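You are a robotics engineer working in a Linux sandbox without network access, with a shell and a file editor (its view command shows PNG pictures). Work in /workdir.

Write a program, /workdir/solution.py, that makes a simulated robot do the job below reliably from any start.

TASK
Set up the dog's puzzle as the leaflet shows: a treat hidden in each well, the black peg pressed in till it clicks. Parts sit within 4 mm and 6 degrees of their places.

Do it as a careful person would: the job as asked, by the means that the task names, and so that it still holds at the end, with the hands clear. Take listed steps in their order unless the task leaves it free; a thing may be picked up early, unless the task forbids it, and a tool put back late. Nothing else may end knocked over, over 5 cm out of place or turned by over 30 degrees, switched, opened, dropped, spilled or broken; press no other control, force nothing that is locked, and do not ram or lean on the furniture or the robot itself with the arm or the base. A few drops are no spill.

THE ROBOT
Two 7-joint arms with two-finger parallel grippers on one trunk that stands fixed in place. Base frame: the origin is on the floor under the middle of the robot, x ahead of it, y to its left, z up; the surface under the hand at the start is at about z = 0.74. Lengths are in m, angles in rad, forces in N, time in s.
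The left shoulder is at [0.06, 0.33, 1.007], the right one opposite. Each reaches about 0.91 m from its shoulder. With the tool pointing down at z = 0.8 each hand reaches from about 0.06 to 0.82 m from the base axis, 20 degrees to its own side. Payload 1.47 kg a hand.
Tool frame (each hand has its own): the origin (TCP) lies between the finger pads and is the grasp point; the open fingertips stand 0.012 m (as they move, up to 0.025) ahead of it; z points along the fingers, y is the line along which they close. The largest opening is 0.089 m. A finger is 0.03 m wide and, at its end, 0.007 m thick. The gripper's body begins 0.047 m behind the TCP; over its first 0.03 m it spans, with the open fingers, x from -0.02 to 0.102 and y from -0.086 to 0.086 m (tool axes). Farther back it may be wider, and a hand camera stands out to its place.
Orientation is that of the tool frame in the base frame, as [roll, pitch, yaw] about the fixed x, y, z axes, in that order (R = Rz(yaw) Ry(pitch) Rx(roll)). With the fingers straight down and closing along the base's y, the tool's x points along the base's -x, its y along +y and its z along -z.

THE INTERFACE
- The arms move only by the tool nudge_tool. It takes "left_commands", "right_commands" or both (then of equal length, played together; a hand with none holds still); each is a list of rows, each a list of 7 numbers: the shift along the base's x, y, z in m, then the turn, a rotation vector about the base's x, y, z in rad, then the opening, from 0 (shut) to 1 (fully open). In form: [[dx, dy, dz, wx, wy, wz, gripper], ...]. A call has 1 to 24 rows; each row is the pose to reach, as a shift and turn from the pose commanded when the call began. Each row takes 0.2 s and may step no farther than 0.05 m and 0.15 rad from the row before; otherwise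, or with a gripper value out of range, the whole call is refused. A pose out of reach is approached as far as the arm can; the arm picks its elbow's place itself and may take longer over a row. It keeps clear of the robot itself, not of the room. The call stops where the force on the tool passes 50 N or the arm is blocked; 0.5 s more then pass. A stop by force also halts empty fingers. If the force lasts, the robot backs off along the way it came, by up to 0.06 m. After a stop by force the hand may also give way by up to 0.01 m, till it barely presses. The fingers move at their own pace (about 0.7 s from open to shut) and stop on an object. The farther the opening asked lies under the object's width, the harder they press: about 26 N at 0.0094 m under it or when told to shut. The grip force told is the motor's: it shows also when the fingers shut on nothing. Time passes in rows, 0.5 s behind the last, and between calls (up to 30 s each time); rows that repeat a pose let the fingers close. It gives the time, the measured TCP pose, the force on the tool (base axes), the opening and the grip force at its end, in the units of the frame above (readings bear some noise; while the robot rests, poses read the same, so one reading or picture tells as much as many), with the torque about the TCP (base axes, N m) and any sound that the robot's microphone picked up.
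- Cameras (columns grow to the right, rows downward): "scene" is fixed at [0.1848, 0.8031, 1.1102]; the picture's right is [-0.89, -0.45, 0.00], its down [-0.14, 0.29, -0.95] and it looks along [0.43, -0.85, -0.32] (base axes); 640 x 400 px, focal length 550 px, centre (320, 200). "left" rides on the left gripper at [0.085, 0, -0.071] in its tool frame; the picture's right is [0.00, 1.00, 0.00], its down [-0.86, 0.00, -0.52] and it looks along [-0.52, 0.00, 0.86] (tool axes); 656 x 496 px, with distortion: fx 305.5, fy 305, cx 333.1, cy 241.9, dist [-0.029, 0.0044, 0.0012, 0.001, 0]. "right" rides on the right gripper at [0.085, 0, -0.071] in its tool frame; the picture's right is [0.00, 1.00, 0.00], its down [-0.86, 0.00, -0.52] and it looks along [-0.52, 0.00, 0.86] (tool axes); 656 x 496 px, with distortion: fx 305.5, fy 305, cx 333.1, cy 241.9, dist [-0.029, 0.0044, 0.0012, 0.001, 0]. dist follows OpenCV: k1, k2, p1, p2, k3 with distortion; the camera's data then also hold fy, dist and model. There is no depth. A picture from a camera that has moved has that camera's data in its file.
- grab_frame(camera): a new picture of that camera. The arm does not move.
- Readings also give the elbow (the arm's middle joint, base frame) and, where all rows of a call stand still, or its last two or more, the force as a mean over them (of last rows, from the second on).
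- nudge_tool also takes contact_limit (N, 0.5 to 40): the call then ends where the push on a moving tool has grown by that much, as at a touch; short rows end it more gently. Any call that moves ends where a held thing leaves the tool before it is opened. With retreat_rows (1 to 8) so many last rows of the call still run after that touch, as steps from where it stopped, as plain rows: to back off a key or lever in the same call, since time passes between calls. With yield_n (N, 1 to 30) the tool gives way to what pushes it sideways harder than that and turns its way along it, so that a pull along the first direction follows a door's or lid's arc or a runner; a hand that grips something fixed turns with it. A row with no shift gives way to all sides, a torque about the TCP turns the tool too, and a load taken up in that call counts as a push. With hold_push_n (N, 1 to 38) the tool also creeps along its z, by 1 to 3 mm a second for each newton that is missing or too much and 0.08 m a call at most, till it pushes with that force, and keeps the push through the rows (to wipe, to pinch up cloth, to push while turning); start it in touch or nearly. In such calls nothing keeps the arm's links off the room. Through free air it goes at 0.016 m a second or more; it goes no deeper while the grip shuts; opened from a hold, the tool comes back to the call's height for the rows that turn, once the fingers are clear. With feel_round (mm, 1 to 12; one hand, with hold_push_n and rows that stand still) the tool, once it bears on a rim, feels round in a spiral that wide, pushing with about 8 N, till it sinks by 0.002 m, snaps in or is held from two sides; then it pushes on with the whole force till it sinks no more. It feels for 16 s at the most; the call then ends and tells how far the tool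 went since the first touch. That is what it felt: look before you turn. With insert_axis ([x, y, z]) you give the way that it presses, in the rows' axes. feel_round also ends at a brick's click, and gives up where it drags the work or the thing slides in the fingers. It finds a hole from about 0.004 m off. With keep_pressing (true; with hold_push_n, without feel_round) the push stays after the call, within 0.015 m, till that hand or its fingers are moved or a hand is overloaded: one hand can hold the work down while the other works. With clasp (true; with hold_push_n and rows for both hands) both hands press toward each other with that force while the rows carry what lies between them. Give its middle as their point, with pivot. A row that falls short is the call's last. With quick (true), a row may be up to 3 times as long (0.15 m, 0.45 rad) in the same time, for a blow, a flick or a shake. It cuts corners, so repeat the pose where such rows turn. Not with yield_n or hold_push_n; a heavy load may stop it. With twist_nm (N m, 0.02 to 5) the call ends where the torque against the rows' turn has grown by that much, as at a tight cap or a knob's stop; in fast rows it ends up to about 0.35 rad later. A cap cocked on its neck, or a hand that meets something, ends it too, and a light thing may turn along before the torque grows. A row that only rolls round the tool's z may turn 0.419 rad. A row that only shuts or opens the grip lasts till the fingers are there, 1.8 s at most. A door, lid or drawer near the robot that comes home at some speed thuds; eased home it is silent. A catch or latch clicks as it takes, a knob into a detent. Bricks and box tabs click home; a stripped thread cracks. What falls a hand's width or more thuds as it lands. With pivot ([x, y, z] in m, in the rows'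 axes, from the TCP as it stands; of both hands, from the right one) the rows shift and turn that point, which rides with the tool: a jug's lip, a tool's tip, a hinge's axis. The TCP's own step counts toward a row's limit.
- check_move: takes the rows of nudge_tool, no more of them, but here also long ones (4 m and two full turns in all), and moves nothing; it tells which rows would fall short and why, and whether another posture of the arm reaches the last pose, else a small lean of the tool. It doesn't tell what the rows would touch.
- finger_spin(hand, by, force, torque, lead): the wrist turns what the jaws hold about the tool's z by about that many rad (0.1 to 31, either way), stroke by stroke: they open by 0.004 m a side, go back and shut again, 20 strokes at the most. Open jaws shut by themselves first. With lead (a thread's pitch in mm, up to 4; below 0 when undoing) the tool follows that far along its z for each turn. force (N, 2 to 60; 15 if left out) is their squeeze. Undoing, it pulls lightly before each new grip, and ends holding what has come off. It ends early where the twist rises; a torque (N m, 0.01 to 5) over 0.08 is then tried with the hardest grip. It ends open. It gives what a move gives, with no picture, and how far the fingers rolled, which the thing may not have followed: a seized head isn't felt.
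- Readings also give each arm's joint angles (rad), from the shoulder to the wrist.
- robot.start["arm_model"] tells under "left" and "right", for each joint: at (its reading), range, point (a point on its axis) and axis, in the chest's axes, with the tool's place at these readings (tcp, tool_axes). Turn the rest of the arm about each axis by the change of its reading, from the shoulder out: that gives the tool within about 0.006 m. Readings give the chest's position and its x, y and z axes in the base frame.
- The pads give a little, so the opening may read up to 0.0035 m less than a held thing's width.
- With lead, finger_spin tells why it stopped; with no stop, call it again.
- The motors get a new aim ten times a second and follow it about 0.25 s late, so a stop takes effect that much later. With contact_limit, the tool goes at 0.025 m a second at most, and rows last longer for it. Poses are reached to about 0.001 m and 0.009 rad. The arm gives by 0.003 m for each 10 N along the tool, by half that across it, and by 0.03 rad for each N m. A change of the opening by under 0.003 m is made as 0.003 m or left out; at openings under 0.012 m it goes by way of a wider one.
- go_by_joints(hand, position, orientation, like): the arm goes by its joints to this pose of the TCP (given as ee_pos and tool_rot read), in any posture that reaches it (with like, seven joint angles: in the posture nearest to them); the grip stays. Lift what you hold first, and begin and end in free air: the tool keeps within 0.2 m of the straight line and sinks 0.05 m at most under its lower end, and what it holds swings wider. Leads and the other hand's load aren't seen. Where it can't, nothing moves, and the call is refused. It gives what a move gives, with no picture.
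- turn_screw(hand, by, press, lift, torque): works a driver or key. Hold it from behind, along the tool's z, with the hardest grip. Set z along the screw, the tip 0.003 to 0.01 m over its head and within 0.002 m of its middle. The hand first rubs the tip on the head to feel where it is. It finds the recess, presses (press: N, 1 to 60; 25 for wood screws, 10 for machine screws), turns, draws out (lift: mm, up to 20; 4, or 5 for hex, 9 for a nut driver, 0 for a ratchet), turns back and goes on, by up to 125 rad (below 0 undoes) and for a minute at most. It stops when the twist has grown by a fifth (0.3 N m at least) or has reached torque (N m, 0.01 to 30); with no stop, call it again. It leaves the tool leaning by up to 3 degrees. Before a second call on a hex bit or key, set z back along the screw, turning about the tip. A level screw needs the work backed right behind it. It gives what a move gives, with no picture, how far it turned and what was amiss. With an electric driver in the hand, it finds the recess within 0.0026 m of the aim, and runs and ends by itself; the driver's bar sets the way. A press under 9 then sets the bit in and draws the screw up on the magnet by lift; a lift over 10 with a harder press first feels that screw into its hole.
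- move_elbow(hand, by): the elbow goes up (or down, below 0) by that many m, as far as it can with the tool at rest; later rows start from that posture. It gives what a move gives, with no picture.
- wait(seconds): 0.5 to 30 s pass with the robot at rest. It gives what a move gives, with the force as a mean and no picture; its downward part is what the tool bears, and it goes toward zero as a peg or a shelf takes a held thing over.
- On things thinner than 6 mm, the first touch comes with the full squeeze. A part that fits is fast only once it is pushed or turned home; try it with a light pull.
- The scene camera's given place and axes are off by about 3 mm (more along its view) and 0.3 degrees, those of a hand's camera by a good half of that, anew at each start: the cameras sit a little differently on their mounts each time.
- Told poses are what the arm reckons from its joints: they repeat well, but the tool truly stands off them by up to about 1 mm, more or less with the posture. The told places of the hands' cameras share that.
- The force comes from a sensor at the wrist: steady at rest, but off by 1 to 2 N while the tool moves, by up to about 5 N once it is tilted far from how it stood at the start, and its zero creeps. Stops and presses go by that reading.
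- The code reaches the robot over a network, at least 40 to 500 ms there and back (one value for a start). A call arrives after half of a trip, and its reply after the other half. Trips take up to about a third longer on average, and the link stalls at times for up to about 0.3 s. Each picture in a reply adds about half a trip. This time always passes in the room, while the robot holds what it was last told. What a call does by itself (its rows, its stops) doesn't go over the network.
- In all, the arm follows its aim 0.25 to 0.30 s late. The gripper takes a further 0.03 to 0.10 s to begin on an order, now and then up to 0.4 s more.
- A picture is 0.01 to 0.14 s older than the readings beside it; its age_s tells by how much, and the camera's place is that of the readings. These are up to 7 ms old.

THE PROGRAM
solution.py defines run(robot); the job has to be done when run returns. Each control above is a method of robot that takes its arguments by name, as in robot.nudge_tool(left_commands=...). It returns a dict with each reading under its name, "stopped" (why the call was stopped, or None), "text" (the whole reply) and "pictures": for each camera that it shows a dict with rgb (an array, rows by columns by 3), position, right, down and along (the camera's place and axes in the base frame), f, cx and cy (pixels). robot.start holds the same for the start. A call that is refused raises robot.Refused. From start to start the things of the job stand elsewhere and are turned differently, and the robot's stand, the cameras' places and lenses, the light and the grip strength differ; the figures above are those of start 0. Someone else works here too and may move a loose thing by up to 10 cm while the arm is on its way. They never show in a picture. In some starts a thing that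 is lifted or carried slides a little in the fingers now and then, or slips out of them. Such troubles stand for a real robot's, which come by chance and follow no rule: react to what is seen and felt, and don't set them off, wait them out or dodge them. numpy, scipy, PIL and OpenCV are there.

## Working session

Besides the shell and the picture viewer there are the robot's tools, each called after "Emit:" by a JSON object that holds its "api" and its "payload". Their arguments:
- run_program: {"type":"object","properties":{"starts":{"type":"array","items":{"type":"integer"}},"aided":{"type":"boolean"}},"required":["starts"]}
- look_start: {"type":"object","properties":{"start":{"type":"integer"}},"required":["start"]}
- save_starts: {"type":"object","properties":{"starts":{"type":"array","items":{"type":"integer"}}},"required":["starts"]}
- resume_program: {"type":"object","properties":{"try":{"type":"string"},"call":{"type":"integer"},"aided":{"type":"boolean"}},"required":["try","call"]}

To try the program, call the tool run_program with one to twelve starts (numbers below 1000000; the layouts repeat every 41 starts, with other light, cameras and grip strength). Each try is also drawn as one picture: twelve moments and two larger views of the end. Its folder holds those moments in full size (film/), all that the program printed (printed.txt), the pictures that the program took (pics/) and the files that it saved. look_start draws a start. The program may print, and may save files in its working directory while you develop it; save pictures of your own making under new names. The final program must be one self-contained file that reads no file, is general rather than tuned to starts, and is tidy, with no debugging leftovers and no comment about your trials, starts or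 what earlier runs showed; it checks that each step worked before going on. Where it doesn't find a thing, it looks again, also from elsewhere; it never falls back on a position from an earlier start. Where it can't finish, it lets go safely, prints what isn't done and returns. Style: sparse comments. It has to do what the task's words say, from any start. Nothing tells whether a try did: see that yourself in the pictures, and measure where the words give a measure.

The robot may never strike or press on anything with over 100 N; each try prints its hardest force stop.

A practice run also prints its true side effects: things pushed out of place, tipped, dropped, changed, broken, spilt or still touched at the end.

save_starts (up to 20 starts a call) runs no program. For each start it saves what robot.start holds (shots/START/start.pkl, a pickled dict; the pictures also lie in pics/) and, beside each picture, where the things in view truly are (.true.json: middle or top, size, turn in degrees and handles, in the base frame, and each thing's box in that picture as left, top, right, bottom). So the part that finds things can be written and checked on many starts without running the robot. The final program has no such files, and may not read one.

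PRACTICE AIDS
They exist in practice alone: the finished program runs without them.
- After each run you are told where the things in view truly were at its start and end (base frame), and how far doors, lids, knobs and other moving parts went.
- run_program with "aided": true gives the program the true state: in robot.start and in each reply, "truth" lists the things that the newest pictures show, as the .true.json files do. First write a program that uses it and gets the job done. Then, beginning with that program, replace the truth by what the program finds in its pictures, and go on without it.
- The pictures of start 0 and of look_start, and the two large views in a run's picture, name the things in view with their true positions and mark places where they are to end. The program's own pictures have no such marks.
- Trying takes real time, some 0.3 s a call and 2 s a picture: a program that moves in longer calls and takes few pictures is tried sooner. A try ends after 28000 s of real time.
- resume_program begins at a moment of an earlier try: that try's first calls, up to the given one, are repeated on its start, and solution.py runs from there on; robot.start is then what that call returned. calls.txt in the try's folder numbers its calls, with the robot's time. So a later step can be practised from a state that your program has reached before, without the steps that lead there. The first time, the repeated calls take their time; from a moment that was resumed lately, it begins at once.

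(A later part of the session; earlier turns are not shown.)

```bash
cd /workdir; cat src/b_vision.py src/c_search.py
```

```text
# ---------------------------------------------------------------- pictures

def ramp(x, middle, width):
    return np.clip((x - middle) / width + 0.5, 0, 1)


class View:
    """An undistorted hand-camera picture with the table's grey scaled to 1."""

    def __init__(self, picture, tool, opening, mount, grey):
        self.K = np.array([[picture["f"], 0, picture["cx"]],
                           [0, picture.get("fy", picture["f"]), picture["cy"]], [0, 0, 1]])
        rgb = cv2.undistort(picture["rgb"].astype(np.float32), self.K, np.array(picture.get("dist", [0.0] * 5)))
        self.size = rgb.shape[:2]
        self.tool, self.told = tool, frame(picture["position"])
        self.told[:3, :3] = np.array([picture["right"], picture["down"], picture["along"]]).T
        self.remount(mount)
        self.hand = self.mask([apply(tool, piece) for piece in finger_pieces(opening)], 4)
        self.hand[-int(0.1 * self.size[0]):] = True
        self.grey = self.table_grey(rgb) if grey is None else grey
        self.rgb = cv2.GaussianBlur(rgb / self.grey.astype(np.float32), (0, 0), 0.9)
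        self.hsv = cv2.cvtColor(self.rgb, cv2.COLOR_RGB2HSV)
        self.maps = {}

    def remount(self, mount):
        self.T = self.told @ frame(mount[:3], mount[3:])
        self.inv = inverse(self.T)

    def table_grey(self, rgb):
        uv = np.mgrid[4:self.size[1]:6, 4:self.size[0]:6].reshape(2, -1).T
        P = self.on_plane(uv, TABLE_Z)
        uv = uv[(abs(P[:, 0] - 0.53) < 0.3) & (abs(P[:, 1]) < 0.53) & ~self.hand[uv[:, 1], uv[:, 0]]]
        seen = rgb[uv[:, 1], uv[:, 0]]
        return np.median(seen[np.ptp(seen, axis=1) < 0.3 * seen.max(1)], axis=0)

    def project(self, P, inv=None):
        Q = apply(self.inv if inv is None else inv, P) @ self.K.T
        return Q[..., :2] / np.maximum(Q[..., 2:], 1e-3)

    def rays(self, uv):
        return (np.c_[np.atleast_2d(uv), np.ones(len(np.atleast_2d(uv)))] @ inverse(self.K).T) @ self.T[:3, :3].T

    def on_plane(self, uv, z):
        d = self.rays(uv)
        return self.T[:3, 3] + d * (z - self.T[2, 3]) / np.minimum(d[:, 2:], -1e-3)

    def hull(self, piece):
        piece = piece[apply(self.inv, piece)[:, 2] > 0.015]
        if len(piece) < 3:
            return piece[:0], np.zeros((0, 2))
        uv = self.project(piece)
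        order = cv2.convexHull(uv.astype(np.float32), returnPoints=False).ravel()
        return piece[order], uv[order]

    def mask(self, pieces, grow=0):
        mask = np.zeros(self.size, np.uint8)
        for piece in pieces:
            uv = self.hull(piece)[1]
            if len(uv) > 2:
                corners = np.round(uv * 8).astype(np.int32)
                cv2.fillConvexPoly(mask, corners, 1, cv2.LINE_8, 3)
                if grow:
                    cv2.polylines(mask, [corners], True, 1, 2 * grow, cv2.LINE_8, 3)
        return mask.astype(bool)

    def colour(self, name):
        if name not in self.maps:
            h, s, v = cv2.split(self.hsv)
            if name == "black":
                chroma = s * v
                self.maps[name] = ramp(-v, -0.55, 0.6) * ramp(-chroma, -0.14, 0.08)
            elif name == "paper":
                self.maps[name] = ramp(v, 1.25, 0.4) * ramp(-s, -0.2, 0.1)
            else:
                hue, span, least, most = COLOURS[name]
                self.maps[name] = (ramp(-abs(wrap(h - hue, 360)), -span, 0.5 * span) * ramp(s, least, 0.14)
                                   * ramp(-s, -most, 0.1) * ramp(v, 0.14, 0.1))
        return self.maps[name]

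    def sample(self, image, uv):
        flat = np.asarray(uv, np.float32).reshape(-1, uv.shape[-2], 2)
        out = cv2.remap(image.astype(np.float32, copy=False), flat, None, cv2.INTER_LINEAR)
        return out.reshape(uv.shape[:-1] + image.shape[2:])

    def free(self, uv, hidden=None):
        u, v = np.round(uv).astype(int).T
        ok = (u > 3) & (v > 3) & (u < self.size[1] - 4) & (v < self.size[0] - 4)
        ok[ok] = ~(self.hand if hidden is None else hidden)[v[ok], u[ok]]
        return ok

    def outline(self, pieces, spacing):
        """Points on the silhouette of the pieces, and its outward normals in the picture."""
        hulls = [hull for hull in map(self.hull, pieces) if len(hull[0]) > 2]
        sides = []
        for _, uv in hulls:
            edge = np.roll(uv, -1, 0) - uv
            normal = edge[:, ::-1] * (1, -1) / (norm(edge)[:, None] + 1e-9)
            sides.append((normal, (normal * uv).sum(1)))
        points, normals = [np.zeros((0, 3))], [np.zeros((0, 2))]
        for i, (P, _) in enumerate(hulls):
            edge = np.roll(P, -1, 0) - P
            ends = np.cumsum(norm(edge))
            s = np.arange(spacing / 2, ends[-1], spacing)
            k = np.searchsorted(ends, s)
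            Q, n = P[k] + edge[k] * (1 - (ends[k] - s) / norm(edge)[k])[:, None], sides[i][0][k]
            beside = self.project(Q) + 1.5 * n
            keep = np.ones(len(Q), bool)
            for j, (normal, offset) in enumerate(sides):
                if j != i:
                    keep &= (beside @ normal.T - offset).max(1) > 0
            points.append(Q[keep])
            normals.append(n[keep])
        return np.vstack(points), np.vstack(normals)

    def edges(self, thing, T, reach, hidden):
        """Rows of model point, normal, matching picture edge and its strength."""
        found = [np.zeros((0, 8))]
        steps = np.arange(-reach - 3, reach + 4)
        spacing = {"board": 2.5, "leaflet": 5}.get(thing.kind, 0.8) * MM
        for colour, side, pieces in thing.outlines:
            P, n = self.outline([apply(T, piece) for piece in pieces], spacing)
            uv = self.project(P)
            keep = self.free(uv, hidden)
            P, n, uv = P[keep], n[keep], uv[keep]
            if not len(P):
                continue
            line = uv[:, None] + steps[:, None] * n[:, None]
            inside, rgb = self.sample(self.colour(colour), line), self.sample(self.rgb, line)
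            change = rgb[:, 4:-2] - rgb[:, 2:-4]
            if colour == "black":
                slope = np.maximum(change.mean(-1), 0)
                drop = np.minimum(3 * slope, 1) * ramp(inside[:, :-6], 0.2, 0.4)
            else:
                slope = norm(change - 0.8 * change.mean(-1, keepdims=True))
                drop = np.maximum(side * (inside[:, :-6] + inside[:, 1:-5] - inside[:, 5:-1] - inside[:, 6:]) / 2, 0)
            score = slope * drop * np.exp(-0.5 * (steps[3:-3] / reach) ** 2)
            rows, k = np.arange(len(P)), np.clip(score.argmax(1), 1, 2 * reach - 1)
            a, b, c = slope[rows, k - 1], slope[rows, k], slope[rows, k + 1]
            shift = k - reach + np.clip((c - a) / np.maximum(4 * b - 2 * a - 2 * c, 1e-6), -1, 1)
            found.append(np.c_[apply(inverse(T), P), n, uv + shift[:, None] * n, drop[rows, k]])
        return np.vstack(found)

    def misfit(self, edges, T, inv=None):
        return ((self.project(apply(T, edges[:, :3]), inv) - edges[:, 5:7]) * edges[:, 3:5]).sum(1)


def robust_step(residuals, x, spread, weights, scale):
    """Reweighted Gauss-Newton on pixel residuals, with x held near zero by its spread."""
    free = np.flatnonzero(spread)
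    r = residuals(x)
    J = np.stack([(residuals(x + 1e-5 * np.eye(len(x))[i]) - r) / 1e-5 for i in free], 1)
    prior, step = 1 / spread[free] ** 2, np.zeros(len(free))
    for _ in range(3):
        w = 0.25 * weights / (1 + ((r + J @ step) / scale) ** 2)
        step = -np.linalg.solve(J.T @ (J * w[:, None]) + np.diag(prior), J.T @ (w * r) + prior * x[free])
    x = x.copy()
    x[free] += step
    return x


FLAT = (0.02, 0.02, 0.0007, 0, 0, 0.5)
LOOSE = (0.02, 0.02, 0.02, 0.5, 0.5, 0.5)


def fit(thing, T, views, spread=FLAT, reaches=(10, 6, 4, 3), others=(), axes=np.eye(3)):
    """Refines a pose by its outlines; returns it with the share and count of matching points."""
    about = frame(apply(T, thing.middle))
    about[:3, :3] = axes
    rest = inverse(about) @ T
    hidden = [view.hand | view.mask(others, 3) for view in views]
    x, spread = np.zeros(6), np.array(spread, float)

    def pose(x):
        return about @ frame(x[:3], x[3:]) @ rest

    def residuals(x):
        return np.concatenate([view.misfit(e, pose(x)) for view, e in zip(views, edges)])

    for reach in reaches:
        edges = [view.edges(thing, pose(x), reach, mask) for view, mask in zip(views, hidden)]
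        weights = np.concatenate([e[:, 7] for e in edges])
        if len(weights) < 12:
            return T, 0.0, 0
        x = robust_step(residuals, x, spread, weights, reach / 4)
    good = (abs(residuals(x)) < 1.5) & (weights > 0.25)
    return pose(x), good.mean(), good.sum()


def calibrate(board, views):
    """Fits the camera's seat on its mount together with the board; returns the seat and the match."""
    spread = np.array([0.02, 0.02, 0.0005, 0.001, 0.001, 0.2] + [0.002] * 3 + [0.003] * 3)
    x = np.zeros(12)

    def pose(x):
        return board.T @ frame(x[:3], x[3:6])

    def residuals(x):
        seat = frame(x[6:9], x[9:])
        return np.concatenate([v.misfit(e, pose(x), inverse(v.told @ seat)) for v, e in zip(views, edges)])

    for reach in (12, 8, 5, 3, 3):
        edges = [view.edges(board, pose(x), reach, view.hand) for view in views]
        weights = np.concatenate([e[:, 7] for e in edges])
        x = robust_step(residuals, x, spread, 0.2 * weights, reach / 4)
        for view in views:
            view.remount(x[6:])
    return x[6:], min(np.mean((abs(v.misfit(e, pose(x))) < 1.5) & (e[:, 7] > 0.25)) if len(e) else 0
                      for v, e in zip(views, edges))


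# ---------------------------------------------------------------- finding things

def spot_board(view):
    """The board's pose from its three coloured rings, or None."""
    cell = 0.003
    x, y = np.meshgrid(np.arange(0.15, 0.95, cell), np.arange(-0.6, 0.6, cell), indexing="ij")
    uv = view.project(np.stack([x, y, 0 * x + TABLE_Z + FLOOR * MM], -1))
    r = np.hypot(*np.mgrid[-15:16, -15:16]) * cell / MM
    ring, around = abs(r - 31) < 3, (abs(r - 22) < 3) | (abs(r - 40) < 3)
    kernel = (ring / ring.sum() - around / around.sum()).astype(np.float32)
    match = {c: cv2.filter2D(view.sample(view.colour(c) * ~view.hand, uv), -1, kernel) for c in ROUND_WELLS}
    best, found = 0.6, None
    for yaw in np.radians(np.arange(0, 360, 2.0)):
        turn = frame(w=UP * yaw)[:2, :2]
        total = sum(np.roll(match[c], -np.round(turn @ at * MM / cell).astype(int), (0, 1))
                    for c, at in ROUND_WELLS.items())
        k = np.unravel_index(total.argmax(), total.shape)
        if total[k] > best:
            best, found = total[k], frame((x[k], y[k], TABLE_Z), UP * yaw)
    return found


def spot_leaflet(views):
    """The leaflet's pose from the white rim of its lower half, or None."""
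    rim = [(6, y, 0, -1) for y in np.linspace(-195, 195, 14)]
    rim += [(s, 202 * k, k, 0) for s in np.linspace(15, 150, 10) for k in (-1, 1)]
    s, y, sideways, upward = np.array(rim).T
    inner = MM * np.c_[0.5 * s, y, 0.87 * s]
    outer = inner + 22 * MM * np.c_[0.5 * upward, sideways, 0.87 * upward]
    feet = np.array([(x, y, TABLE_Z) for x in np.arange(0.7, 1.0, 0.007) for y in np.arange(-0.4, 0.4, 0.01)])
    best, found = 8, None
    for yaw in np.radians(np.arange(-21, 22, 3.0)):
        total = np.zeros(len(feet))
        for view in views:
            a, b = (view.project(feet[:, None] + apply(frame(w=UP * yaw), P)) for P in (inner, outer))
            seen = (view.free(a.reshape(-1, 2)) & view.free(b.reshape(-1, 2))).reshape(len(feet), -1)
            paper = view.colour("paper")
            total += (seen * (view.sample(paper, a) - view.sample(paper, b))).sum(1)
        if total.max() > best:
            best, found = total.max(), frame(feet[total.argmax()], UP * yaw)
    return found


def resting_poses(thing):
    """Ways in which the thing can lie on a level surface at z = 0, with its middle over the origin."""
    if thing.kind == "peg":
        turns = [frame(w=UP * yaw) @ frame(w=(0, PEG_LEAN, 0)) for yaw in np.arange(8) * PI / 4]
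    else:
        turns = [frame(w=UP * yaw) for yaw in np.arange({"lid": 1, "slider": 4}.get(thing.kind, 2)) * PI / 4]
    for T in turns:
        T[:3, 3] = -apply(T, thing.middle)
        T[2, 3] -= apply(T, thing.points)[:, 2].min()
    return turns


def overlap(thing, T, view, others=()):
    """How well the thing's silhouette and the patch of its colour there agree, from 0 to 1."""
    shown = ~(view.hand | view.mask(others, 2))
    inside, near = view.mask(thing.solid(T)) & shown, view.mask(thing.solid(T), 5) & shown
    colour = view.colour(thing.colour)
    if inside.sum() < 30:
        return 0.0
    return colour[inside].sum() / (inside.sum() + colour[near & ~inside].sum())


def spot(thing, view, others, near=None, within=1.0):
    """Poses on the table at which the picture shows such a thing, as (score, pose), best first."""
    patches = (view.colour(thing.colour) > 0.5) & ~view.hand & ~view.mask(others, 3)
    patches = cv2.morphologyEx(patches.astype(np.uint8), cv2.MORPH_CLOSE, np.ones((3, 3)))
    _, _, stats, middles = cv2.connectedComponentsWithStats(patches)
    starts = resting_poses(thing)
    height = apply(starts[0], thing.points)[:, 2].mean()
    found = []
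    for area, uv in zip(stats[1:, 4], middles[1:]):
        at = view.on_plane(uv, TABLE_Z + height)[0]
        if area < 25 or not on_table(at) or (near is not None and norm(at[:2] - near[:2]) > within):
            continue
        there = frame((at[0], at[1], TABLE_Z))
        if not 0.35 < area / max(view.mask(thing.solid(there @ starts[0])).sum(), 1) < 2.6:
            continue
        reach = int(np.clip(0.2 * np.sqrt(area), 4, 14))
        tries = [fit(thing, there @ T, [view], FLAT, (reach, reach, 4, 3), others) for T in starts]
        found.append(max(((share * overlap(thing, T, view, others), T) for T, share, _ in tries),
                         key=lambda pair: pair[0]))
    return sorted((pair for pair in found if pair[0] > 0.3), key=lambda pair: -pair[0])


def on_table(p):
    return 0.2 < p[0] < 1.03 and -0.68 < p[1] < 0.6
```

```bash
cd /workdir; cat src/d_arm.py src/e_job.py
```

```text
# ---------------------------------------------------------------- room to move

def grid(xs, ys, zs, counts):
    axes = [np.linspace(*span, n) for span, n in zip((xs, ys, zs), counts)]
    return MM * np.stack(np.meshgrid(*axes), -1).reshape(-1, 3)


HAND_POINTS = np.vstack([grid((-24, 24), (-50, 50), (-45, -45), (3, 5, 1)),
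                         grid((-55, -55), (-25, 25), (-116, -72), (1, 3, 3)),
                         grid((72, 108), (-20, 20), (-95, -57), (3, 3, 2)),
                         lathe((40, -135), (45, -190), (50, -240), sides=10)])


def finger_points(opening):
    """Points on the fingers' ends, and on their linkage."""
    w, t = opening / 2 / MM, fingertip(opening) / MM
    tips = np.vstack([grid((-15, 15), (w, w + 7), (t, t), (7, 3, 1)),
                      grid((-15, 15), (w, w + 7), (t - 30, t - 5), (2, 2, 6)),
                      grid((-9, 9), (w + 13, w + 13), (t - 35, t - 15), (3, 1, 3))])
    links = np.vstack([grid((-15, 15), (w + 18, w + 18), (t - 43, t - 43), (2, 1, 1)),
                       grid((-7, 7), (w + 42, w + 42), (t - 58, t - 58), (2, 1, 1))])
    return [np.vstack([P, P * (1, -1, 1)]) for P in (tips, links)]


class Heights:
    """Height maps of everything on the table: true to size, and with a safety margin."""
    CELL, ORIGIN, SIZE = 0.0015, np.array([-0.3, -0.95]), (1000, 1270)

    def __init__(self, things):
        self.fine = np.full(self.SIZE, TABLE_Z, np.float32)
        pieces = []
        for thing in things:
            if thing.kind == "leaflet":
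                pieces += [apply(thing.T, box((0.5 * s - 8, 190), (-216, 216), (0, 0.87 * s + 9)))
                           for s in range(0, 301, 10)]
            else:
                pieces += thing.solid()
        pieces += [box((1070, 1300), (-1000, 1000), (0, 3000)), box((-300, 1300), (-1000, -720), (0, 3000))]
        for piece in sorted(pieces, key=lambda P: P[:, 2].max()):
            corners = np.round((piece[:, 1::-1] - self.ORIGIN[::-1]) / self.CELL * 8).astype(np.int32)
            cv2.fillConvexPoly(self.fine, cv2.convexHull(corners), float(piece[:, 2].max()), cv2.LINE_8, 3)
        self.wide = cv2.dilate(self.fine, cv2.getStructuringElement(cv2.MORPH_ELLIPSE, (15, 15)))

    def gap(self, P, wide=False):
        i = np.clip(np.round((P[..., :2] - self.ORIGIN) / self.CELL).astype(int), 0, np.array(self.SIZE) - 1)
        return (P[..., 2] - (self.wide if wide else self.fine)[i[..., 0], i[..., 1]]).min(-1)


def line(a, b, count):
    """Poses from just after a up to b, for whole batches: (n, count, 5)."""
    a, b = np.broadcast_arrays(np.atleast_2d(a), np.atleast_2d(b))
    return a[:, None] + (b - a)[:, None] * (np.arange(1, count + 1) / count)[:, None]


def raised(pose, by):
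    return pose + np.multiply.outer(by, (0, 0, 1, 0, 0))


# ---------------------------------------------------------------- one arm

class Arm:
    def __init__(self, robot, side):
        self.robot, self.side = robot, side
        model, chest = robot.start["arm_model"][side], np.array(robot.start["chest position"])
        self.zero, self.range = np.array(model["at"]), np.array(model["range"])
        self.points, self.tcp = np.array(model["point"]) + chest, np.array(model["tcp"]) + chest
        self.axes = np.array(model["axis"]) / norm(np.array(model["axis"]))[:, None]
        self.tool_axes = np.array(model["tool_axes"]).T
        self.skew = np.cross(np.eye(3), self.axes[:, None])
        self.shoulder = self.points[0]
        self.mount, self.grey, self.other = np.zeros(6), None, None
        self.widest = robot.start[side + "_opening"]
        self.width = self.widest
        self.read(robot.start)
        self.aim = self.tool

    def read(self, reply):
        self.reply = reply
        self.tool = frame(reply[self.side + "_ee_pos"])
        self.tool[:3, :3] = Rotation.from_euler("xyz", reply[self.side + "_tool_rot"]).as_matrix()
        self.q = np.array(reply[self.side + "_joint angles"])
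        self.opening, self.force = reply[self.side + "_opening"], np.array(reply[self.side + "_force"])
        usual = heading(self.tool[:3, 3] - self.shoulder) + self.q[6] * np.sign(self.axes[6, 2])
        yaw = usual + wrap(heading(self.tool[:3, 1]) + PI / 2 - usual)
        self.pose = np.r_[self.tool[:3, 3], yaw, np.arctan2(self.tool[2, 0], -self.tool[2, 2])]

    def unwound(self, poses):
        """The same poses, with the yaw at which the wrist is least wound up."""
        poses = np.array(poses, float)
        outward = heading(poses[..., :3] - self.shoulder)
        poses[..., 3] = outward + wrap(poses[..., 3] - outward)
        return poses

    def kinematics(self, q):
        R, t = np.tile(np.eye(3), (len(q), 1, 1)), np.zeros((len(q), 3))
        points, axes = [], []
        for angle, point, axis, K in zip((q - self.zero).T, self.points, self.axes, self.skew):
            points.append(R @ point + t)
            axes.append(R @ axis)
            R = R @ (np.eye(3) + np.sin(angle)[:, None, None] * K + (1 - np.cos(angle))[:, None, None] * (K @ K))
            t = points[-1] - R @ point
        return R @ self.tcp + t, R @ self.tool_axes, np.stack(points, 1), np.stack(axes, 1)

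    def solve(self, q, poses, rounds=2, level=0.0):
        """Least joint motion to the poses, as the robot does it; level draws the elbow upright."""
        goal = tool_axes(poses)
        for _ in range(rounds):
            p, R, points, axes = self.kinematics(q)
            miss = np.c_[poses[:, :3] - p, np.cross(R, goal, axis=1).sum(2) / 2]
            J = np.concatenate([np.cross(axes, p[:, None] - points), axes], 2)
            pull = np.zeros_like(q)
            pull[:, 2] = -level * q[:, 2]
            wanted = (miss - (pull[:, None] @ J)[:, 0])[..., None]
            step = J @ np.linalg.solve(J.transpose(0, 2, 1) @ J + 1e-5 * np.eye(6), wanted)
            q = q + np.clip(pull + step[..., 0], -0.5, 0.5)
        return q

    def skeleton(self, q):
        p, _, points, _ = self.kinematics(q)
        elbow, wrist, flange = points[:, 3], points[:, 4], points[:, 6]
        return np.stack([elbow, (2 * elbow + wrist) / 3, (elbow + 2 * wrist) / 3, wrist,
                         (wrist + flange) / 2, flange, (flange + p) / 2, p], 1)

    def rehearse(self, q, paths, heights, opening):
        """Cost of each path of a batch (infinite where it can't be done), and the joints at its end."""
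        q = np.array(np.broadcast_to(q, (len(paths), 7)))
        cost, strain = np.zeros(len(paths)), np.zeros(len(paths))
        tips, links = finger_points(opening)
        bulk = np.vstack([links, HAND_POINTS])
        neighbour = self.other.skeleton(self.other.q[None])[0]

        def margins(q):
            return np.c_[q[:, 5] - 0.2, q[:, 3] - 0.56, 2.98 - q[:, 3],
                         np.minimum(q - self.range[:, 0], self.range[:, 1] - q)[:, [0, 1, 2, 4, 6]] - 0.1]

        least = np.minimum(margins(q) - 0.03, 0)
        for k in range(paths.shape[1]):
            live = np.flatnonzero(np.isfinite(cost))
            if not len(live):
                break
            poses, before = paths[live, k], q[live]
            q[live] = now = self.solve(before, poses)
            bones, axes = self.skeleton(now), tool_axes(poses).transpose(0, 2, 1)
            fine, coarse = poses[:, None, :3] + tips @ axes, poses[:, None, :3] + bulk @ axes
            room = margins(now)
            ok = ((room > least[live]).all(1) & (norm(bones[:, -1] - poses[:, :3]) < 0.003)
                  & (heights.gap(fine) > 0.0008) & (heights.gap(coarse, True) > 0.008)
                  & (heights.gap(bones[:, :4], True) > 0.08)
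                  & (norm(bones[:, :, None] - neighbour).min((1, 2)) > 0.2))
            tight = np.maximum(1 - room / (0.3, 0.3, 0.2, 0.3, 0.3, 0.3, 0.3, 0.6), 0).sum(1)
            tight += 0.5 * (heights.gap(fine, True) < 0) + 0.5 * (heights.gap(coarse, True) < 0.02)
            strain[live] = np.maximum(strain[live], tight)
            cost[live] += np.where(ok, 0.1 * abs(now - before) @ (1, 1, 2, 1, 2, 1, 1), np.inf)
        return cost + strain, q

    def nudge(self, tools, **options):
        turn = self.aim[:3, :3].T
        rows = [[*(T[:3, 3] - self.aim[:3, 3]), *Rotation.from_matrix(T[:3, :3] @ turn).as_rotvec(),
                 self.width / self.widest] for T in tools]
        reply = self.robot.nudge_tool(**{self.side + "_commands": np.array(rows).tolist()}, **options)
        self.read(reply)
        self.other.read(reply)
        slack = inverse(tools[-1]) @ self.tool
        turned = Rotation.from_matrix(slack[:3, :3]).as_rotvec()
        arrived = not reply["stopped"] and norm(slack[:3, 3]) < 0.004 and norm(turned) < 0.03
        self.aim = tools[-1] @ frame(0.3 * slack[:3, 3], 0.3 * turned) if arrived else self.tool
        return arrived

    def follow(self, path, step=0.03, **options):
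        """Moves through the poses; tells whether the tool got to the last."""
        path = np.vstack([self.pose, path])
        legs = np.diff(path, axis=0)
        along = np.r_[0, np.cumsum(np.maximum(norm(legs[:, :3]) / step, norm(legs[:, 3:]) / 0.125) + 1e-9)]
        marks = np.linspace(0, along[-1], int(np.ceil(along[-1])) + 1)[1:]
        tools = [tool_frame(pose) for pose in np.stack([np.interp(marks, along, column) for column in path.T], 1)]
        tools.append(tools[-1])
        chunks = np.array_split(np.array(tools), -(-len(tools) // 24))
        return all(self.nudge(chunk, **options) for chunk in chunks)

    def grip(self, width):
        self.width = min(width, self.widest)
        return self.nudge([self.aim] * 3)

    def look(self):
        picture = self.robot.grab_frame(camera=self.side)["pictures"][self.side]
        view = View(picture, self.tool, self.opening, self.mount, self.grey)
        self.grey = view.grey
        return view

    def straighten(self):
        """Brings the elbow back upright if it has drifted to a side."""
        if abs(self.q[2]) < 0.45:
            return
        like = self.solve(self.q[None], self.pose[None], 30, 0.3)[0]
        if abs(like[2]) < 0.3 and like[5] > 0.3 and abs(like[6]) < 2.9:
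            try:
                self.read(self.robot.go_by_joints(
                    hand=self.side, position=self.reply[self.side + "_ee_pos"],
                    orientation=self.reply[self.side + "_tool_rot"], like=like.tolist()))
                self.aim = self.tool
            except self.robot.Refused:
                pass


# ---------------------------------------------------------------- grasps and places

CARRY = 0.08
# Per kind: grip point's height on the thing, its width there, the opening to come with,
# and how far under the grip point the fingers may reach, all in mm.
GRIPS = {"treat": (12, 17, 28, 6.5), "slider": (28, 20, 42, 10.5), "lid": (33, 21, 44, 14), "peg": (45, 23, 44, 10)}
TILTS = (0, 0.18, 0.35, 0.5, 0.62, 0.74, 0.84, 0.93)


def grip_point(thing, T=None):
    return apply(thing.T if T is None else T, UP * GRIPS[thing.kind][0] * MM)


def grasps(thing):
    """Tool poses that take the thing by its knob, head or upper half, with the pads level."""
    _, width, _, depth = np.array(GRIPS[thing.kind]) * MM
    if thing.kind == "treat":
        yaws, tilts = heading(thing.T[:3, 0]) + np.arange(4) * PI / 2, TILTS[:4]
    elif lean(thing.T) < 0.1:
        yaws, tilts = np.arange(24) * PI / 12, TILTS
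    else:
        yaws, tilts = heading(thing.T[:3, 2]) + np.array([0, PI]), TILTS + (-0.18, -0.35, -0.5)
    poses = []
    for tilt in tilts:
        aside = min(0.008, 0.02 * abs(tilt))
        inward = min((depth - (0.015 - aside) * np.sin(abs(tilt))) / np.cos(tilt), 0.009 if tilt > 0.8 else 0.012)
        on_pad = np.array([-np.sign(tilt) * aside, 0, fingertip(width) - inward])
        for yaw in yaws:
            pose = np.array([0, 0, 0, yaw, tilt])
            pose[:3] = grip_point(thing) - tool_axes(pose) @ on_pad
            poses.append(pose)
    return np.array(poses)


class Place:
    """Where a thing's origin is set down, in the board's frame or else the base's."""

    def __init__(self, at, board=None, period=None, slide_to=None, lean=0.0, yaws=None, cost=0.0):
        self.at, self.board, self.period, self.slide_to = np.array(at), board, period, slide_to
        self.lean, self.yaws, self.cost = lean, yaws, cost

    def point(self, at=None):
        at = self.at if at is None else at
        return apply(self.board.T, at) if self.board else at

    def tools(self, held, yaws=None):
        """Tool poses that put a thing there; held is its pose in the tool's frame."""
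        tilt = wrap(np.arctan2(held[0, 2], -held[2, 2]) - self.lean)
        if self.period:
            own = heading(tool_axes(np.array([0, 0, 0, 0, tilt])) @ held[:3, 0])
            options = heading(self.board.T[:3, 0]) - own + np.arange(0, 6.2, self.period)
            yaws = options if yaws is None else yaws + wrap(options[0] - yaws, self.period)
        elif yaws is None:
            yaws = np.arange(18) * PI / 9 if self.yaws is None else self.yaws
        poses = np.c_[np.zeros((len(yaws), 3)), yaws, np.full(len(yaws), tilt)]
        poses[:, :3] = self.point() - tool_axes(poses) @ held[:3, 3]
        return poses

    def slide(self):
        return np.r_[self.point(self.slide_to) - self.point(), 0, 0]


def on_board(at, z):
    return MM * np.array([*at, z], float)


def cruise(start, ends, height):
    """Paths that rise to the height, cross over and come down to the ends."""
    start, ends = np.broadcast_arrays(np.atleast_2d(start), np.atleast_2d(ends))
    a, b = (raised(pose, np.maximum(height - pose[:, 2], 0)) for pose in (start, ends))
    return np.concatenate([line(start, a, 2), line(a, b, 18), line(b, ends, 3)], 1)


def ease_tilt(paths, share):
    """The same crossings with less tilt in their middle, which spares the wrist."""
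    paths = paths.copy()
    paths[:, 2:20, 4] *= 1 - share * np.sin(np.arange(1, 19) * PI / 18) ** 2
    return paths


# ---------------------------------------------------------------- the job

class Job:
    def __init__(self, robot):
        self.robot = robot
        self.left, self.right = self.arms = Arm(robot, "left"), Arm(robot, "right")
        self.left.other, self.right.other = self.right, self.left
        self.board = Thing("board", "board", "timber")
        self.leaflet = Thing("leaflet", "leaflet", "paper")
        self.block = Thing("peg block", "block", "brown")
        self.peg = Thing("peg", "peg", "black")
        self.sliders = {c: Thing(c + " slider", "slider", c) for c in CHANNEL_WELLS}
        self.lids = {c: Thing(c + " lid", "lid", c) for c in ROUND_WELLS}
        self.treats = []
        self.seated = {}

    # ------------------------------------------------------------ what is where

    def things(self, *but):
        every = [self.board, self.leaflet, self.block, self.peg, *self.sliders.values(), *self.lids.values()]
        return [thing for thing in every + self.treats if thing.T is not None and thing not in but]

    def heights(self, *but):
        return Heights(self.things(*but))

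    def solids(self, *but):
        return [piece for thing in self.things(*but) for piece in thing.solid()]

    def in_front(self, thing, view, T=None):
        """Pieces of other things that may hide part of this one."""
        T = thing.T if T is None else T
        eye, middle = view.T[:3, 3], apply(T, thing.middle)
        pieces = [piece for other in self.things(thing, self.board, self.leaflet) for piece in other.solid()
                  if norm(piece.mean(0) - eye) < norm(middle - eye)]
        if thing.kind != "board" and self.over_board(middle):
            return pieces + [apply(self.board.T, rail) for rail in RAILS if middle[2] < TABLE_Z + 0.052]
        return pieces

    def over_board(self, p, margin=0.0):
        return (abs(apply(inverse(self.board.T), p)[:2]) < np.array([0.15, 0.095]) + margin).all()

    def set_board(self, T):
        self.board.T = T
        for thing, pose in self.seated.items():
            thing.T = T @ pose

    def track_board(self, view, held=()):
        """Updates the board from a picture; tells whether it was seen where expected."""
        others = self.solids(self.board, self.leaflet) + list(held)
        T, share, count = fit(self.board, self.board.T, [view], (0.004, 0.004, 0.0007, 0.002, 0.002, 0.02),
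                              (10, 6, 3, 3), others)
        if share > 0.6 and count > 80:
            self.set_board(T)
        return share > 0.6 and count > 80

    def find_board(self, arm):
        spots = [] if self.board.T is None else [self.board.centre]
        for spot_at in spots + [(0.55, -0.05, TABLE_Z), (0.45, 0.1, TABLE_Z), (0.6, -0.2, TABLE_Z)]:
            view = self.view_of(arm, spot_at, 0.33)
            T = spot_board(view)
            if T is not None:
                T, share, _ = fit(self.board, T, [view], others=self.solids(self.board, *self.seated))
                if share > 0.5:
                    return self.set_board(T)
        raise Trouble("the board was not found")

    def note(self, view, wanted, near=None, within=1.0):
        """Records the wanted things that the picture shows on the table."""
        fixed = self.solids(*[t for t in self.things() if t.kind not in ("board", "leaflet")])
        for thing in wanted:
            seen = spot(thing, view, fixed, near, within)
            if seen and seen[0][0] > thing.score:
                thing.score, thing.T = seen[0]

    def note_treats(self, view):
        others = self.solids(*self.treats)
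        for score, T in spot(Thing("treat", "treat", "brown"), view, others):
            same = [t for t in self.treats if t.T is not None and norm(t.T[:3, 3] - T[:3, 3]) < 0.016]
            if not same and score > 0.5:
                same = [Thing("treat", "treat", "brown")]
                self.treats += same
            if same and score > same[0].score:
                same[0].score, same[0].T = score, T

    def survey(self):
        for arm in self.arms:
            self.park(arm)
        views = [self.view_of(self.right, (x, -0.27, TABLE_Z), 0.36) for x in (0.45, 0.78)]
        for view in views:
            self.board.T = spot_board(view) if self.board.T is None else self.board.T
        self.park(self.right)
        views += [self.view_of(self.left, (x, 0.2, TABLE_Z), 0.36) for x in (0.78, 0.45)]
        self.leaflet.T = spot_leaflet(views)
        if self.leaflet.T is not None:
            self.leaflet.T = fit(self.leaflet, self.leaflet.T, views, (0.02, 0.02, 0, 0, 0, 0.05))[0]
        if self.board.T is None:
            self.find_board(self.left)
        for view in views:
            self.note(view, [*self.sliders.values(), *self.lids.values(), self.block, self.peg])
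            self.note_treats(view)
        for arm in (self.right, self.left):
            self.calibrate(arm)

    def calibrate(self, arm):
        for _ in range(3):
            outward = heading(self.board.centre - arm.shoulder)
            views = [self.view_of(arm, self.board.centre, 0.24, outward + turn) for turn in (-1.5, 0, 1.5)]
            mount, match = calibrate(self.board, views)
            if match > 0.6:
                arm.mount = mount
                if self.track_board(views[1]):
                    return
            self.find_board(arm)
        raise Trouble("the board could not be measured")

    # ------------------------------------------------------------ moving about

    def route(self, arm, ends, height, heights, opening, q=None, start=None, then=None):
        """Rehearses crossings to the ends and the paths that follow them; returns costs, paths and joints."""
        direct = cruise(arm.pose if start is None else start, ends, height)
        q = np.broadcast_to(arm.q if q is None else q, (len(direct), 7))
        paths = np.concatenate([direct, ease_tilt(direct, 0.85)])
        whole = paths if then is None else np.concatenate([paths, np.concatenate([then, then])], 1)
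        cost, q = arm.rehearse(np.concatenate([q, q]), whole, heights, opening)
        best = cost.reshape(2, -1).argmin(0) * len(direct) + np.arange(len(direct))
        return cost[best], paths[best], q[best]

    def go(self, arm, ends, extra=0.0):
        """Takes the empty hand to the cheapest of the ends."""
        cost, paths, _ = self.route(arm, arm.unwound(ends), TABLE_Z + 0.12, self.heights(), arm.width)
        if not np.isfinite(cost).any():
            raise Trouble("the %s hand found no way" % arm.side)
        if not arm.follow(paths[(cost + extra).argmin()]):
            raise Trouble("the %s hand was held up" % arm.side)
        arm.straighten()

    def park(self, arm):
        spot_at = np.array([0.36, 0.46 * np.sign(arm.shoulder[1]), 1.0])
        if norm(arm.pose[:3] - spot_at) > 0.01:
            arm.width = arm.widest
            self.go(arm, [(*spot_at, yaw, 0) for yaw in np.linspace(-1.5, 1.5, 7)])

    def view_of(self, arm, point, distance, yaw=None):
        """A picture from as straight above the point as is handy."""
        self.park(arm.other)
        outward = heading(np.array(point) - arm.shoulder)
        yaws = outward + np.linspace(-2, 2, 9) if yaw is None else yaw + np.array([0, -0.3, 0.3])
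        ends = np.array([(0, 0, 0, yaw, tilt) for yaw in yaws for tilt in (-0.25, 0, 0.2, 0.4, 0.6, 0.8)])
        angle = CAMERA_PITCH - 0.13
        ends[:, :3] = point - tool_axes(ends) @ (CAMERA + distance * np.array([-np.sin(angle), 0, np.cos(angle)]))
        self.go(arm, ends, 2 * abs(ends[:, 4] - angle) + (0.2 * abs(ends[:, 3] - outward) if yaw is None else 0))
        return arm.look()

    # ------------------------------------------------------------ planning

    def carrying_height(self, thing, held, poses):
        """TCP heights at which the held thing passes over everything."""
        under = (tool_axes(poses) @ apply(held, thing.points).T)[:, 2].min(1)
        return TABLE_Z + CARRY - under

    def deliveries(self, arm, thing, places, starts, joints, helds, heights):
        """The cheapest way from one of the starts to one of the places: cost, start's index, place, path."""
        rows = [(i, place, arm.unwound(place.tools(held))) for i, held in enumerate(helds) for place in places]
        rows = [row for row in rows if abs(row[2][0, 4]) < 1.0]
        if not rows:
            return np.inf, None, None, None
        index = np.concatenate([np.full(len(ends), i) for i, _, ends in rows])
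        owners = [place for _, place, ends in rows for _ in ends]
        ends = np.vstack([ends for _, _, ends in rows])
        height = np.concatenate([np.maximum(self.carrying_height(thing, helds[i], ends),
                                            self.carrying_height(thing, helds[i], starts[i:i + 1]))
                                 for i, _, ends in rows])
        then = None if places[0].slide_to is None else line(ends, ends + places[0].slide(), 5)
        cost, paths, _ = self.route(arm, ends, height, heights, (GRIPS[thing.kind][1] + 6) * MM,
                                    joints[index], starts[index], then)
        cost = cost + 1.5 * abs(ends[:, 4]) + np.array([place.cost for place in owners])
        return cost, index, owners, paths

    def plan(self, arm, thing, places, q=None, start=None):
        """The best grasp for bringing the thing to one of the places: cost, path to it, grasp, place."""
        heights, poses = self.heights(thing), arm.unwound(grasps(thing))
        overs = raised(poses, max(TABLE_Z + CARRY - apply(thing.T, thing.points)[:, 2].min(), 0.04))
        down = line(overs, poses, 4)
        cost, paths, joints = self.route(arm, overs, TABLE_Z + 0.11, heights, GRIPS[thing.kind][2] * MM,
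                                         q, start, np.concatenate([down, overs[:, None]], 1))
        cost += 1.5 * abs(poses[:, 4])
        order = [i for i in np.argsort(cost) if np.isfinite(cost[i])]
        best = (np.inf, None, None, None)
        for first in range(0, len(order), 12):
            some = np.array(order[first:first + 12])
            if cost[some[0]] + 0.8 > best[0]:
                break
            helds = [inverse(tool_frame(poses[i])) @ thing.T for i in some]
            more, index, owners, _ = self.deliveries(arm, thing, places, overs[some], joints[some], helds, heights)
            if index is not None and (more + cost[some][index]).min() < best[0]:
                k = (more + cost[some][index]).argmin()
                i = some[index[k]]
                best = (more[k] + cost[i], paths[i], poses[i], owners[k])
        return best
```

```bash
cd /workdir; cat tools/vis.py tools/plantest.py tools/lay.py; cat solution.py | head -80; ls runs/005_start0; cat runs/005_start0/calls.txt | head -30; cat shots/0/pics/000_scene.true.json | head -80
```

```text
import sys,json,glob,os
sys.path.insert(0,'/workdir/tools')
import cam
for f in sorted(glob.glob('/workdir/src/[a-y]_*.py')): exec(compile(open(f).read(),f,'exec'))
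NOM=np.eye(4); NOM[:3,:3]=np.array([[0,1,0],[-.856,0,-.517],[-.517,0,.856]]).T; NOM[:3,3]=[0.0847,0,-0.0702]
def view(path,opening=.0888,grey=None,mount=np.zeros(6)):
    p=cam.load(path); T=frame(p['position']); T[:3,:3]=np.array([p['right'],p['down'],p['along']]).T
    return View(p,T@inverse(NOM),opening,mount,grey)
def draw(v,items=(),crop=None,size=400,hand=True):
    im=np.clip(v.rgb[:,:,::-1]*125,0,255).astype(np.uint8); M=np.array([[1.,0,0],[0,1,0]])
    if crop is not None:
        c,h=crop; s=size/(2*h); M=np.array([[s,0,size/2-s*c[0]],[0,s,size/2-s*c[1]]]); im=cv2.warpAffine(im,M,(size,size),flags=cv2.INTER_CUBIC)
    im=np.ascontiguousarray(im)
    if hand:
        for k in cv2.findContours(v.hand.astype(np.uint8),cv2.RETR_LIST,1)[0]: cv2.polylines(im,[(k[:,0]*M[0,0]+M[:,2]).astype(np.int32)],True,(0,160,255),1)
    for th,T in items:
        for c,sd,ps in th.outlines:
            P,n=v.outline([apply(T,p) for p in ps],.0007)
            for u in v.project(P)*M[0,0]+M[:,2]:
                if 0<=u[0]<im.shape[1]-1 and 0<=u[1]<im.shape[0]-1: im[int(u[1]+.5),int(u[0]+.5)]=(255,255,255)
    return im
def sheet(ims,cols,name='a'):
    ims=list(ims); ims+=[ims[0]*0]*(-len(ims)%cols)
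    cv2.imwrite(f'/workdir/view/{name}.png',np.vstack([np.hstack(ims[i:i+cols]) for i in range(0,len(ims),cols)]))
np.set_printoptions(precision=2,suppress=True,linewidth=200)
from vis import *
from lay import truth
import pickle,time
class Fake:
    Refused=RuntimeError
    def __init__(s,st): s.start=st
def world(s):
    J=Job(Fake(pickle.load(open(f'/workdir/shots/{s}/start.pkl','rb'))))
    V=[view(f'/workdir/shots/{s}/pics/000_{c}') for c in ('right','left')]
    J.leaflet.T=spot_leaflet(V)
    by={t.name:t for t in [*J.sliders.values(),*J.lids.values(),J.block]}; by['puzzle board']=J.board
    for t in truth(s):
        T=frame([*t['centre'][:2],t['foot_top_z'][0]],UP*np.radians(t['yaw']))
        if t['name'] in by: by[t['name']].T=T
        if t['name']=='dog treat': J.treats.append(Thing('treat','treat','brown')); J.treats[-1].T=T
        if t['name']=='locking peg':
            f=[x for v in V for x in spot(J.peg,v,J.board.solid(),np.array(t['centre']),.03)]
            J.peg.T=f[0][1] if f else frame([*t['centre'][:2],.74])@resting_poses(J.peg)[1]
    for a in J.arms: warp(a,np.array([.36,.46*np.sign(a.shoulder[1]),1,0,0]))
    return J
def warp(a,pose):
    q=a.q[None]
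    for p in line(a.pose,pose,30)[0]: q=a.solve(q,p[None],3,.3)
    a.q=q[0]; a.pose=pose
def targets(J):
    B=J.board
    for t,w in zip(sorted(J.treats,key=lambda t:t.T[1,3]),[*CHANNEL_WELLS.values(),*ROUND_WELLS.values()]): yield J.left,t,Place(on_board(w,FLOOR-3),B,PI/2)
    for c,t in J.sliders.items(): yield J.right,t,Place(on_board(BAY,FLOOR),B,PI,on_board(CHANNEL_WELLS[c],FLOOR))
    yield J.right,J.peg,Place(on_board(PEG_HOLE,FLOOR-8),B)
    for c,t in J.lids.items(): yield J.left,t,Place(on_board(ROUND_WELLS[c],FLOOR-7),B)
if __name__=='__main__':
  for s in range(20):
    J=world(s); out=[]; t0=time.time()
    for arm,t,pl in targets(J):
        c,path,g,_=J.plan(arm,t,[pl])
        out.append(t.kind[0]+('%.1f/%.1f'%(c,g[4]) if g is not None else ' XX %.2f'%norm(t.T[:2,3]-arm.shoulder[:2])))
        t.T=None if t.kind=='treat' else J.board.T@frame(pl.at if pl.slide_to is None else pl.slide_to)
    print(s,' '.join(out),'%.0fs'%(time.time()-t0),flush=True)
import json,glob,pickle,sys,numpy as np
def truth(s):
    d={}
    for c in ['scene','left','right']:
        for t in json.load(open(f'/workdir/shots/{s}/pics/000_{c}.true.json'))['things']:
            d[(t['name'],tuple(t['centre']))]=t
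    return list(d.values())
if __name__=='__main__':
  for s in range(int(sys.argv[1]),int(sys.argv[2])):
    st=pickle.load(open(f'/workdir/shots/{s}/start.pkl','rb'))
    print(s,st['left_ee_pos'],st['right_ee_pos'],st['pictures']['scene']['position'],st['chest position'])
    for t in sorted(truth(s),key=lambda t:t['name']):
        if t['name']!='dog treat': print('   ',t['name'],t['centre'],t['size'],t['yaw'],t['tilt'])
    print('    treats',sum(t['name']=='dog treat' for t in truth(s)))
import numpy as np, cv2, pickle
from scipy.spatial.transform import Rotation as Rot

def tool_rot(psi, tilt=0.0):
    return Rot.from_euler('z', psi) * Rot.from_matrix(np.diag([1., -1, -1])) * Rot.from_euler('y', tilt)

class Arm:
    def __init__(s, robot, name):
        s.r, s.n = robot, name
        s.g = 1.0
        s.read(robot.start)
        s.psi = np.pi * np.sign(s.q[6]) * (1 if name == 'left' else -1); s.tilt = 0.
    def read(s, o):
        s.p = np.array(o[s.n + '_ee_pos'], float)
        s.R = Rot.from_euler('xyz', o[s.n + '_tool_rot'])
        s.q = np.array(o[s.n + '_joint angles']); s.o = o
    def go(s, p=None, psi=None, tilt=None, g=None, step=0.04, hold=1, **kw):
        p = s.p if p is None else np.array(p, float)
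        psi = s.psi if psi is None else psi
        tilt = s.tilt if tilt is None else tilt
        if g is not None: s.g = g
        n = max(1, int(np.ceil(max(np.linalg.norm(p - s.p) / step, np.hypot(psi - s.psi, tilt - s.tilt) / 0.13))))
        path = [(s.p + (p - s.p) * k / n, tool_rot(s.psi + (psi - s.psi) * k / n, s.tilt + (tilt - s.tilt) * k / n)) for k in range(1, n + 1)]
        path += [path[-1]] * hold
        for i in range(0, len(path), 22):
            rows = [list(a - s.p) + list((b * s.R.inv()).as_rotvec()) + [s.g] for a, b in path[i:i + 22]]
            out = s.r.nudge_tool(**{s.n + '_commands': rows}, **kw)
            s.read(out)
            if out['stopped']: break
        s.psi, s.tilt = psi, tilt
        print(s.n, np.round(p, 4), round(psi, 2), round(tilt, 2), 'err', np.round((s.p - p) * 1000, 1), np.round((s.R * tool_rot(psi, tilt).inv()).as_rotvec(), 3), 'F', out[s.n + '_force'], 'op', out[s.n + '_opening'], out[s.n + '_grip_force'], out['stopped'], 'q', s.q, 'el', out[s.n + '_elbow'], 't', out['time'])
        return out
    def look(s, cam, psi, tilt, **kw):
        return s.go(np.array(cam) - tool_rot(psi, tilt).apply([0.085, 0, -0.071]), psi, tilt, **kw)
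    def pic(s):
        return s.r.grab_frame(camera=s.n)

def run(robot):
    L, R = Arm(robot, 'left'), Arm(robot, 'right')
    pi = np.pi
    R.go([0.4, -0.4, 0.9], pi/2, 0)
    R.go([0.42, -0.4, 0.86], pi/2, -0.55)
    R.look([0.42, -0.31, 0.787], pi/2, -0.55); R.pic()
    R.go(R.p + [0, 0, 0.1])
    R.go([0.56, -0.482, 0.88], pi/2, -0.55)
    R.go([0.5, -0.482, 0.88], 2.6, -0.55)
    R.look([0.485, -0.435, 0.787], 2.6, -0.55); R.pic()
    R.go(R.p + [0, 0, 0.1])
    R.go([0.42, -0.401, 0.88], 1.41, 0)
    R.go([0.42, -0.401, 0.79], 1.41, 0); R.pic()
    R.go([0.42, -0.401, 0.79], -0.16, 0); R.pic()
    R.go([0.56, -0.482, 0.85], 0, 0.)
    R.go([0.56, -0.482, 0.79], -0.26, 0.); R.pic()
    R.go([0.56, -0.482, 0.79], 1.3, 0.); R.pic()
    R.go([0.56, -0.482, 0.86], 1.3, 0.)
    R.go([0.707, -0.323, 0.86], 1.3, 0.2)
    R.look([0.707, -0.3, 0.89], 1.3, 0.3); R.pic()
    R.go([0.5, -0.07, 0.88], 1.64, 0.)
    R.go([0.504, 0.05, 0.815], 1.64, 0.); R.pic()
    R.go([0.504, 0.05, 0.83], 1.64, -0.55); R.pic()
    R.go([0.504, 0.03, 0.80], 1.64, -0.55); R.pic()
    R.go([0.504, 0.0, 0.88], 1.64, 0.)
    R.look([0.504, -0.045, 0.93], 1.64, 0.5); R.pic()
    R.go([0.5, -0.3, 1.0], 0.5, 0.)
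    R.go([0.6, -0.3, 1.05], 0.2, 0.3, g=0); R.pic()
    print(robot.check_move(right_commands=[[0.1, 0, -0.2, 0, 0, 0, 1], [0.5, 0, -0.2, 0, 0, 0, 1]]))
    L.go([0.4, 0.3, 0.9], -1.5, 0)
    L.go([0.33, 0.5, 0.9], -1.1, 0); robot.grab_frame(camera='scene')
    L.go([0.33, 0.5, 0.9], -1.1, 0, g=0.3, hold=4); robot.grab_frame(camera='scene')
    L.go([0.33, 0.5, 0.9], 0.47, 0, g=0.3, hold=4); robot.grab_frame(camera='scene')
calls.txt
film
film.png
pics
printed.txt
solution.py
1 3.5 s nudge_tool
2 5.4 s nudge_tool
3 6.9 s nudge_tool
4 7.2 s grab_frame
5 8.8 s nudge_tool
6 10.5 s nudge_tool
7 13.1 s nudge_tool
8 14.8 s nudge_tool
9 15.0 s grab_frame
10 16.7 s nudge_tool
11 19.8 s nudge_tool
12 21.4 s nudge_tool
13 21.6 s grab_frame
14 25.2 s nudge_tool
15 25.4 s grab_frame
16 27.5 s nudge_tool
17 28.8 s nudge_tool
18 29.0 s grab_frame
19 32.5 s nudge_tool
20 32.7 s grab_frame
21 34.1 s nudge_tool
22 36.4 s nudge_tool
23 37.7 s nudge_tool
24 37.9 s grab_frame
25 40.9 s nudge_tool
26 42.7 s nudge_tool
27 42.9 s grab_frame
28 45.4 s nudge_tool
29 45.6 s grab_frame
{"time_s": 0.0, "things": [{"name": "puzzle board", "centre": [0.549, -0.071, 0.763], "size": [0.3, 0.19, 0.046], "yaw": 94.0, "tilt": 0, "foot_top_z": [0.74, 0.786], "box": [273, 185, 425, 269]}, {"name": "dog treat", "centre": [0.597, 0.268, 0.752], "size": [0.017, 0.017, 0.016], "yaw": -93.0, "tilt": 0, "foot_top_z": [0.744, 0.76], "box": [216, 289, 233, 306]}, {"name": "dog treat", "centre": [0.606, 0.224, 0.752], "size": [0.017, 0.017, 0.016], "yaw": -86.0, "tilt": 0, "foot_top_z": [0.744, 0.76], "box": [230, 275, 246, 291]}, {"name": "dog treat", "centre": [0.615, 0.18, 0.752], "size": [0.017, 0.017, 0.016], "yaw": -79.0, "tilt": 0, "foot_top_z": [0.744, 0.76], "box": [242, 262, 257, 277]}, {"name": "dog treat",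 "centre": [0.642, 0.278, 0.752], "size": [0.017, 0.017, 0.016], "yaw": -72.0, "tilt": 0, "foot_top_z": [0.744, 0.76], "box": [186, 285, 202, 301]}, {"name": "dog treat", "centre": [0.651, 0.234, 0.752], "size": [0.017, 0.017, 0.016], "yaw": -65.0, "tilt": 0, "foot_top_z": [0.744, 0.76], "box": [201, 272, 215, 286]}, {"name": "dog treat", "centre": [0.66, 0.189, 0.752], "size": [0.017, 0.017, 0.016], "yaw": -58.0, "tilt": 0, "foot_top_z": [0.744, 0.76], "box": [215, 259, 228, 273]}, {"name": "blue lid", "centre": [0.527, 0.372, 0.759], "size": [0.052, 0.052, 0.039], "yaw": 87.0, "tilt": 0, "foot_top_z": [0.74, 0.779], "box": [198, 325, 244, 367]}, {"name": "red lid", "centre": [0.87, 0.225, 0.759], "size": [0.052, 0.052, 0.039], "yaw": 50.0, "tilt": 0, "foot_top_z": [0.74, 0.779], "box": [86, 232, 120, 260]}, {"name": "yellow lid", "centre": [0.447, 0.288, 0.759], "size": [0.052, 0.052, 0.039], "yaw": -166.0, "tilt": 0, "foot_top_z": [0.74, 0.779], "box": [295, 308, 338, 347]}, {"name": "orange slider", "centre": [0.604, -0.293, 0.757], "size": [0.05, 0.056, 0.034], "yaw": -94.0, "tilt": 0, "foot_top_z": [0.74, 0.774], "box": [361, 178, 378, 191]}, {"name": "purple slider", "centre": [0.747, -0.179, 0.757], "size": [0.05, 0.056, 0.034], "yaw": 176.0, "tilt": 0, "foot_top_z": [0.74, 0.774], "box": [275, 183, 307, 204]}, {"name": "green slider", "centre": [0.42, -0.401, 0.757], "size": [0.05, 0.056, 0.034], "yaw": 81.0, "tilt": 0, "foot_top_z": [0.74, 0.774], "box": [450, 176, 481, 196]}, {"name": "locking peg", "centre": [0.56, -0.482, 0.75], "size": [0.024, 0.024, 0.052], "yaw": -106.0, "tilt": 83, "foot_top_z": [0.731, 0.769], "box": [405, 165, 427, 177]}, {"name": "treat dish", "centre": [0.628, 0.229, 0.746], "size": [0.15, 0.1, 0.012], "yaw": -78.0, "tilt": 0, "foot_top_z":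 [0.74, 0.752], "box": [168, 257, 272, 317]}, {"name": "peg block", "centre": [0.707, -0.323, 0.749], "size": [0.05, 0.05, 0.018], "yaw": -90.0, "tilt": 0, "foot_top_z": [0.74, 0.758], "box": [322, 173, 350, 187]}]}
```

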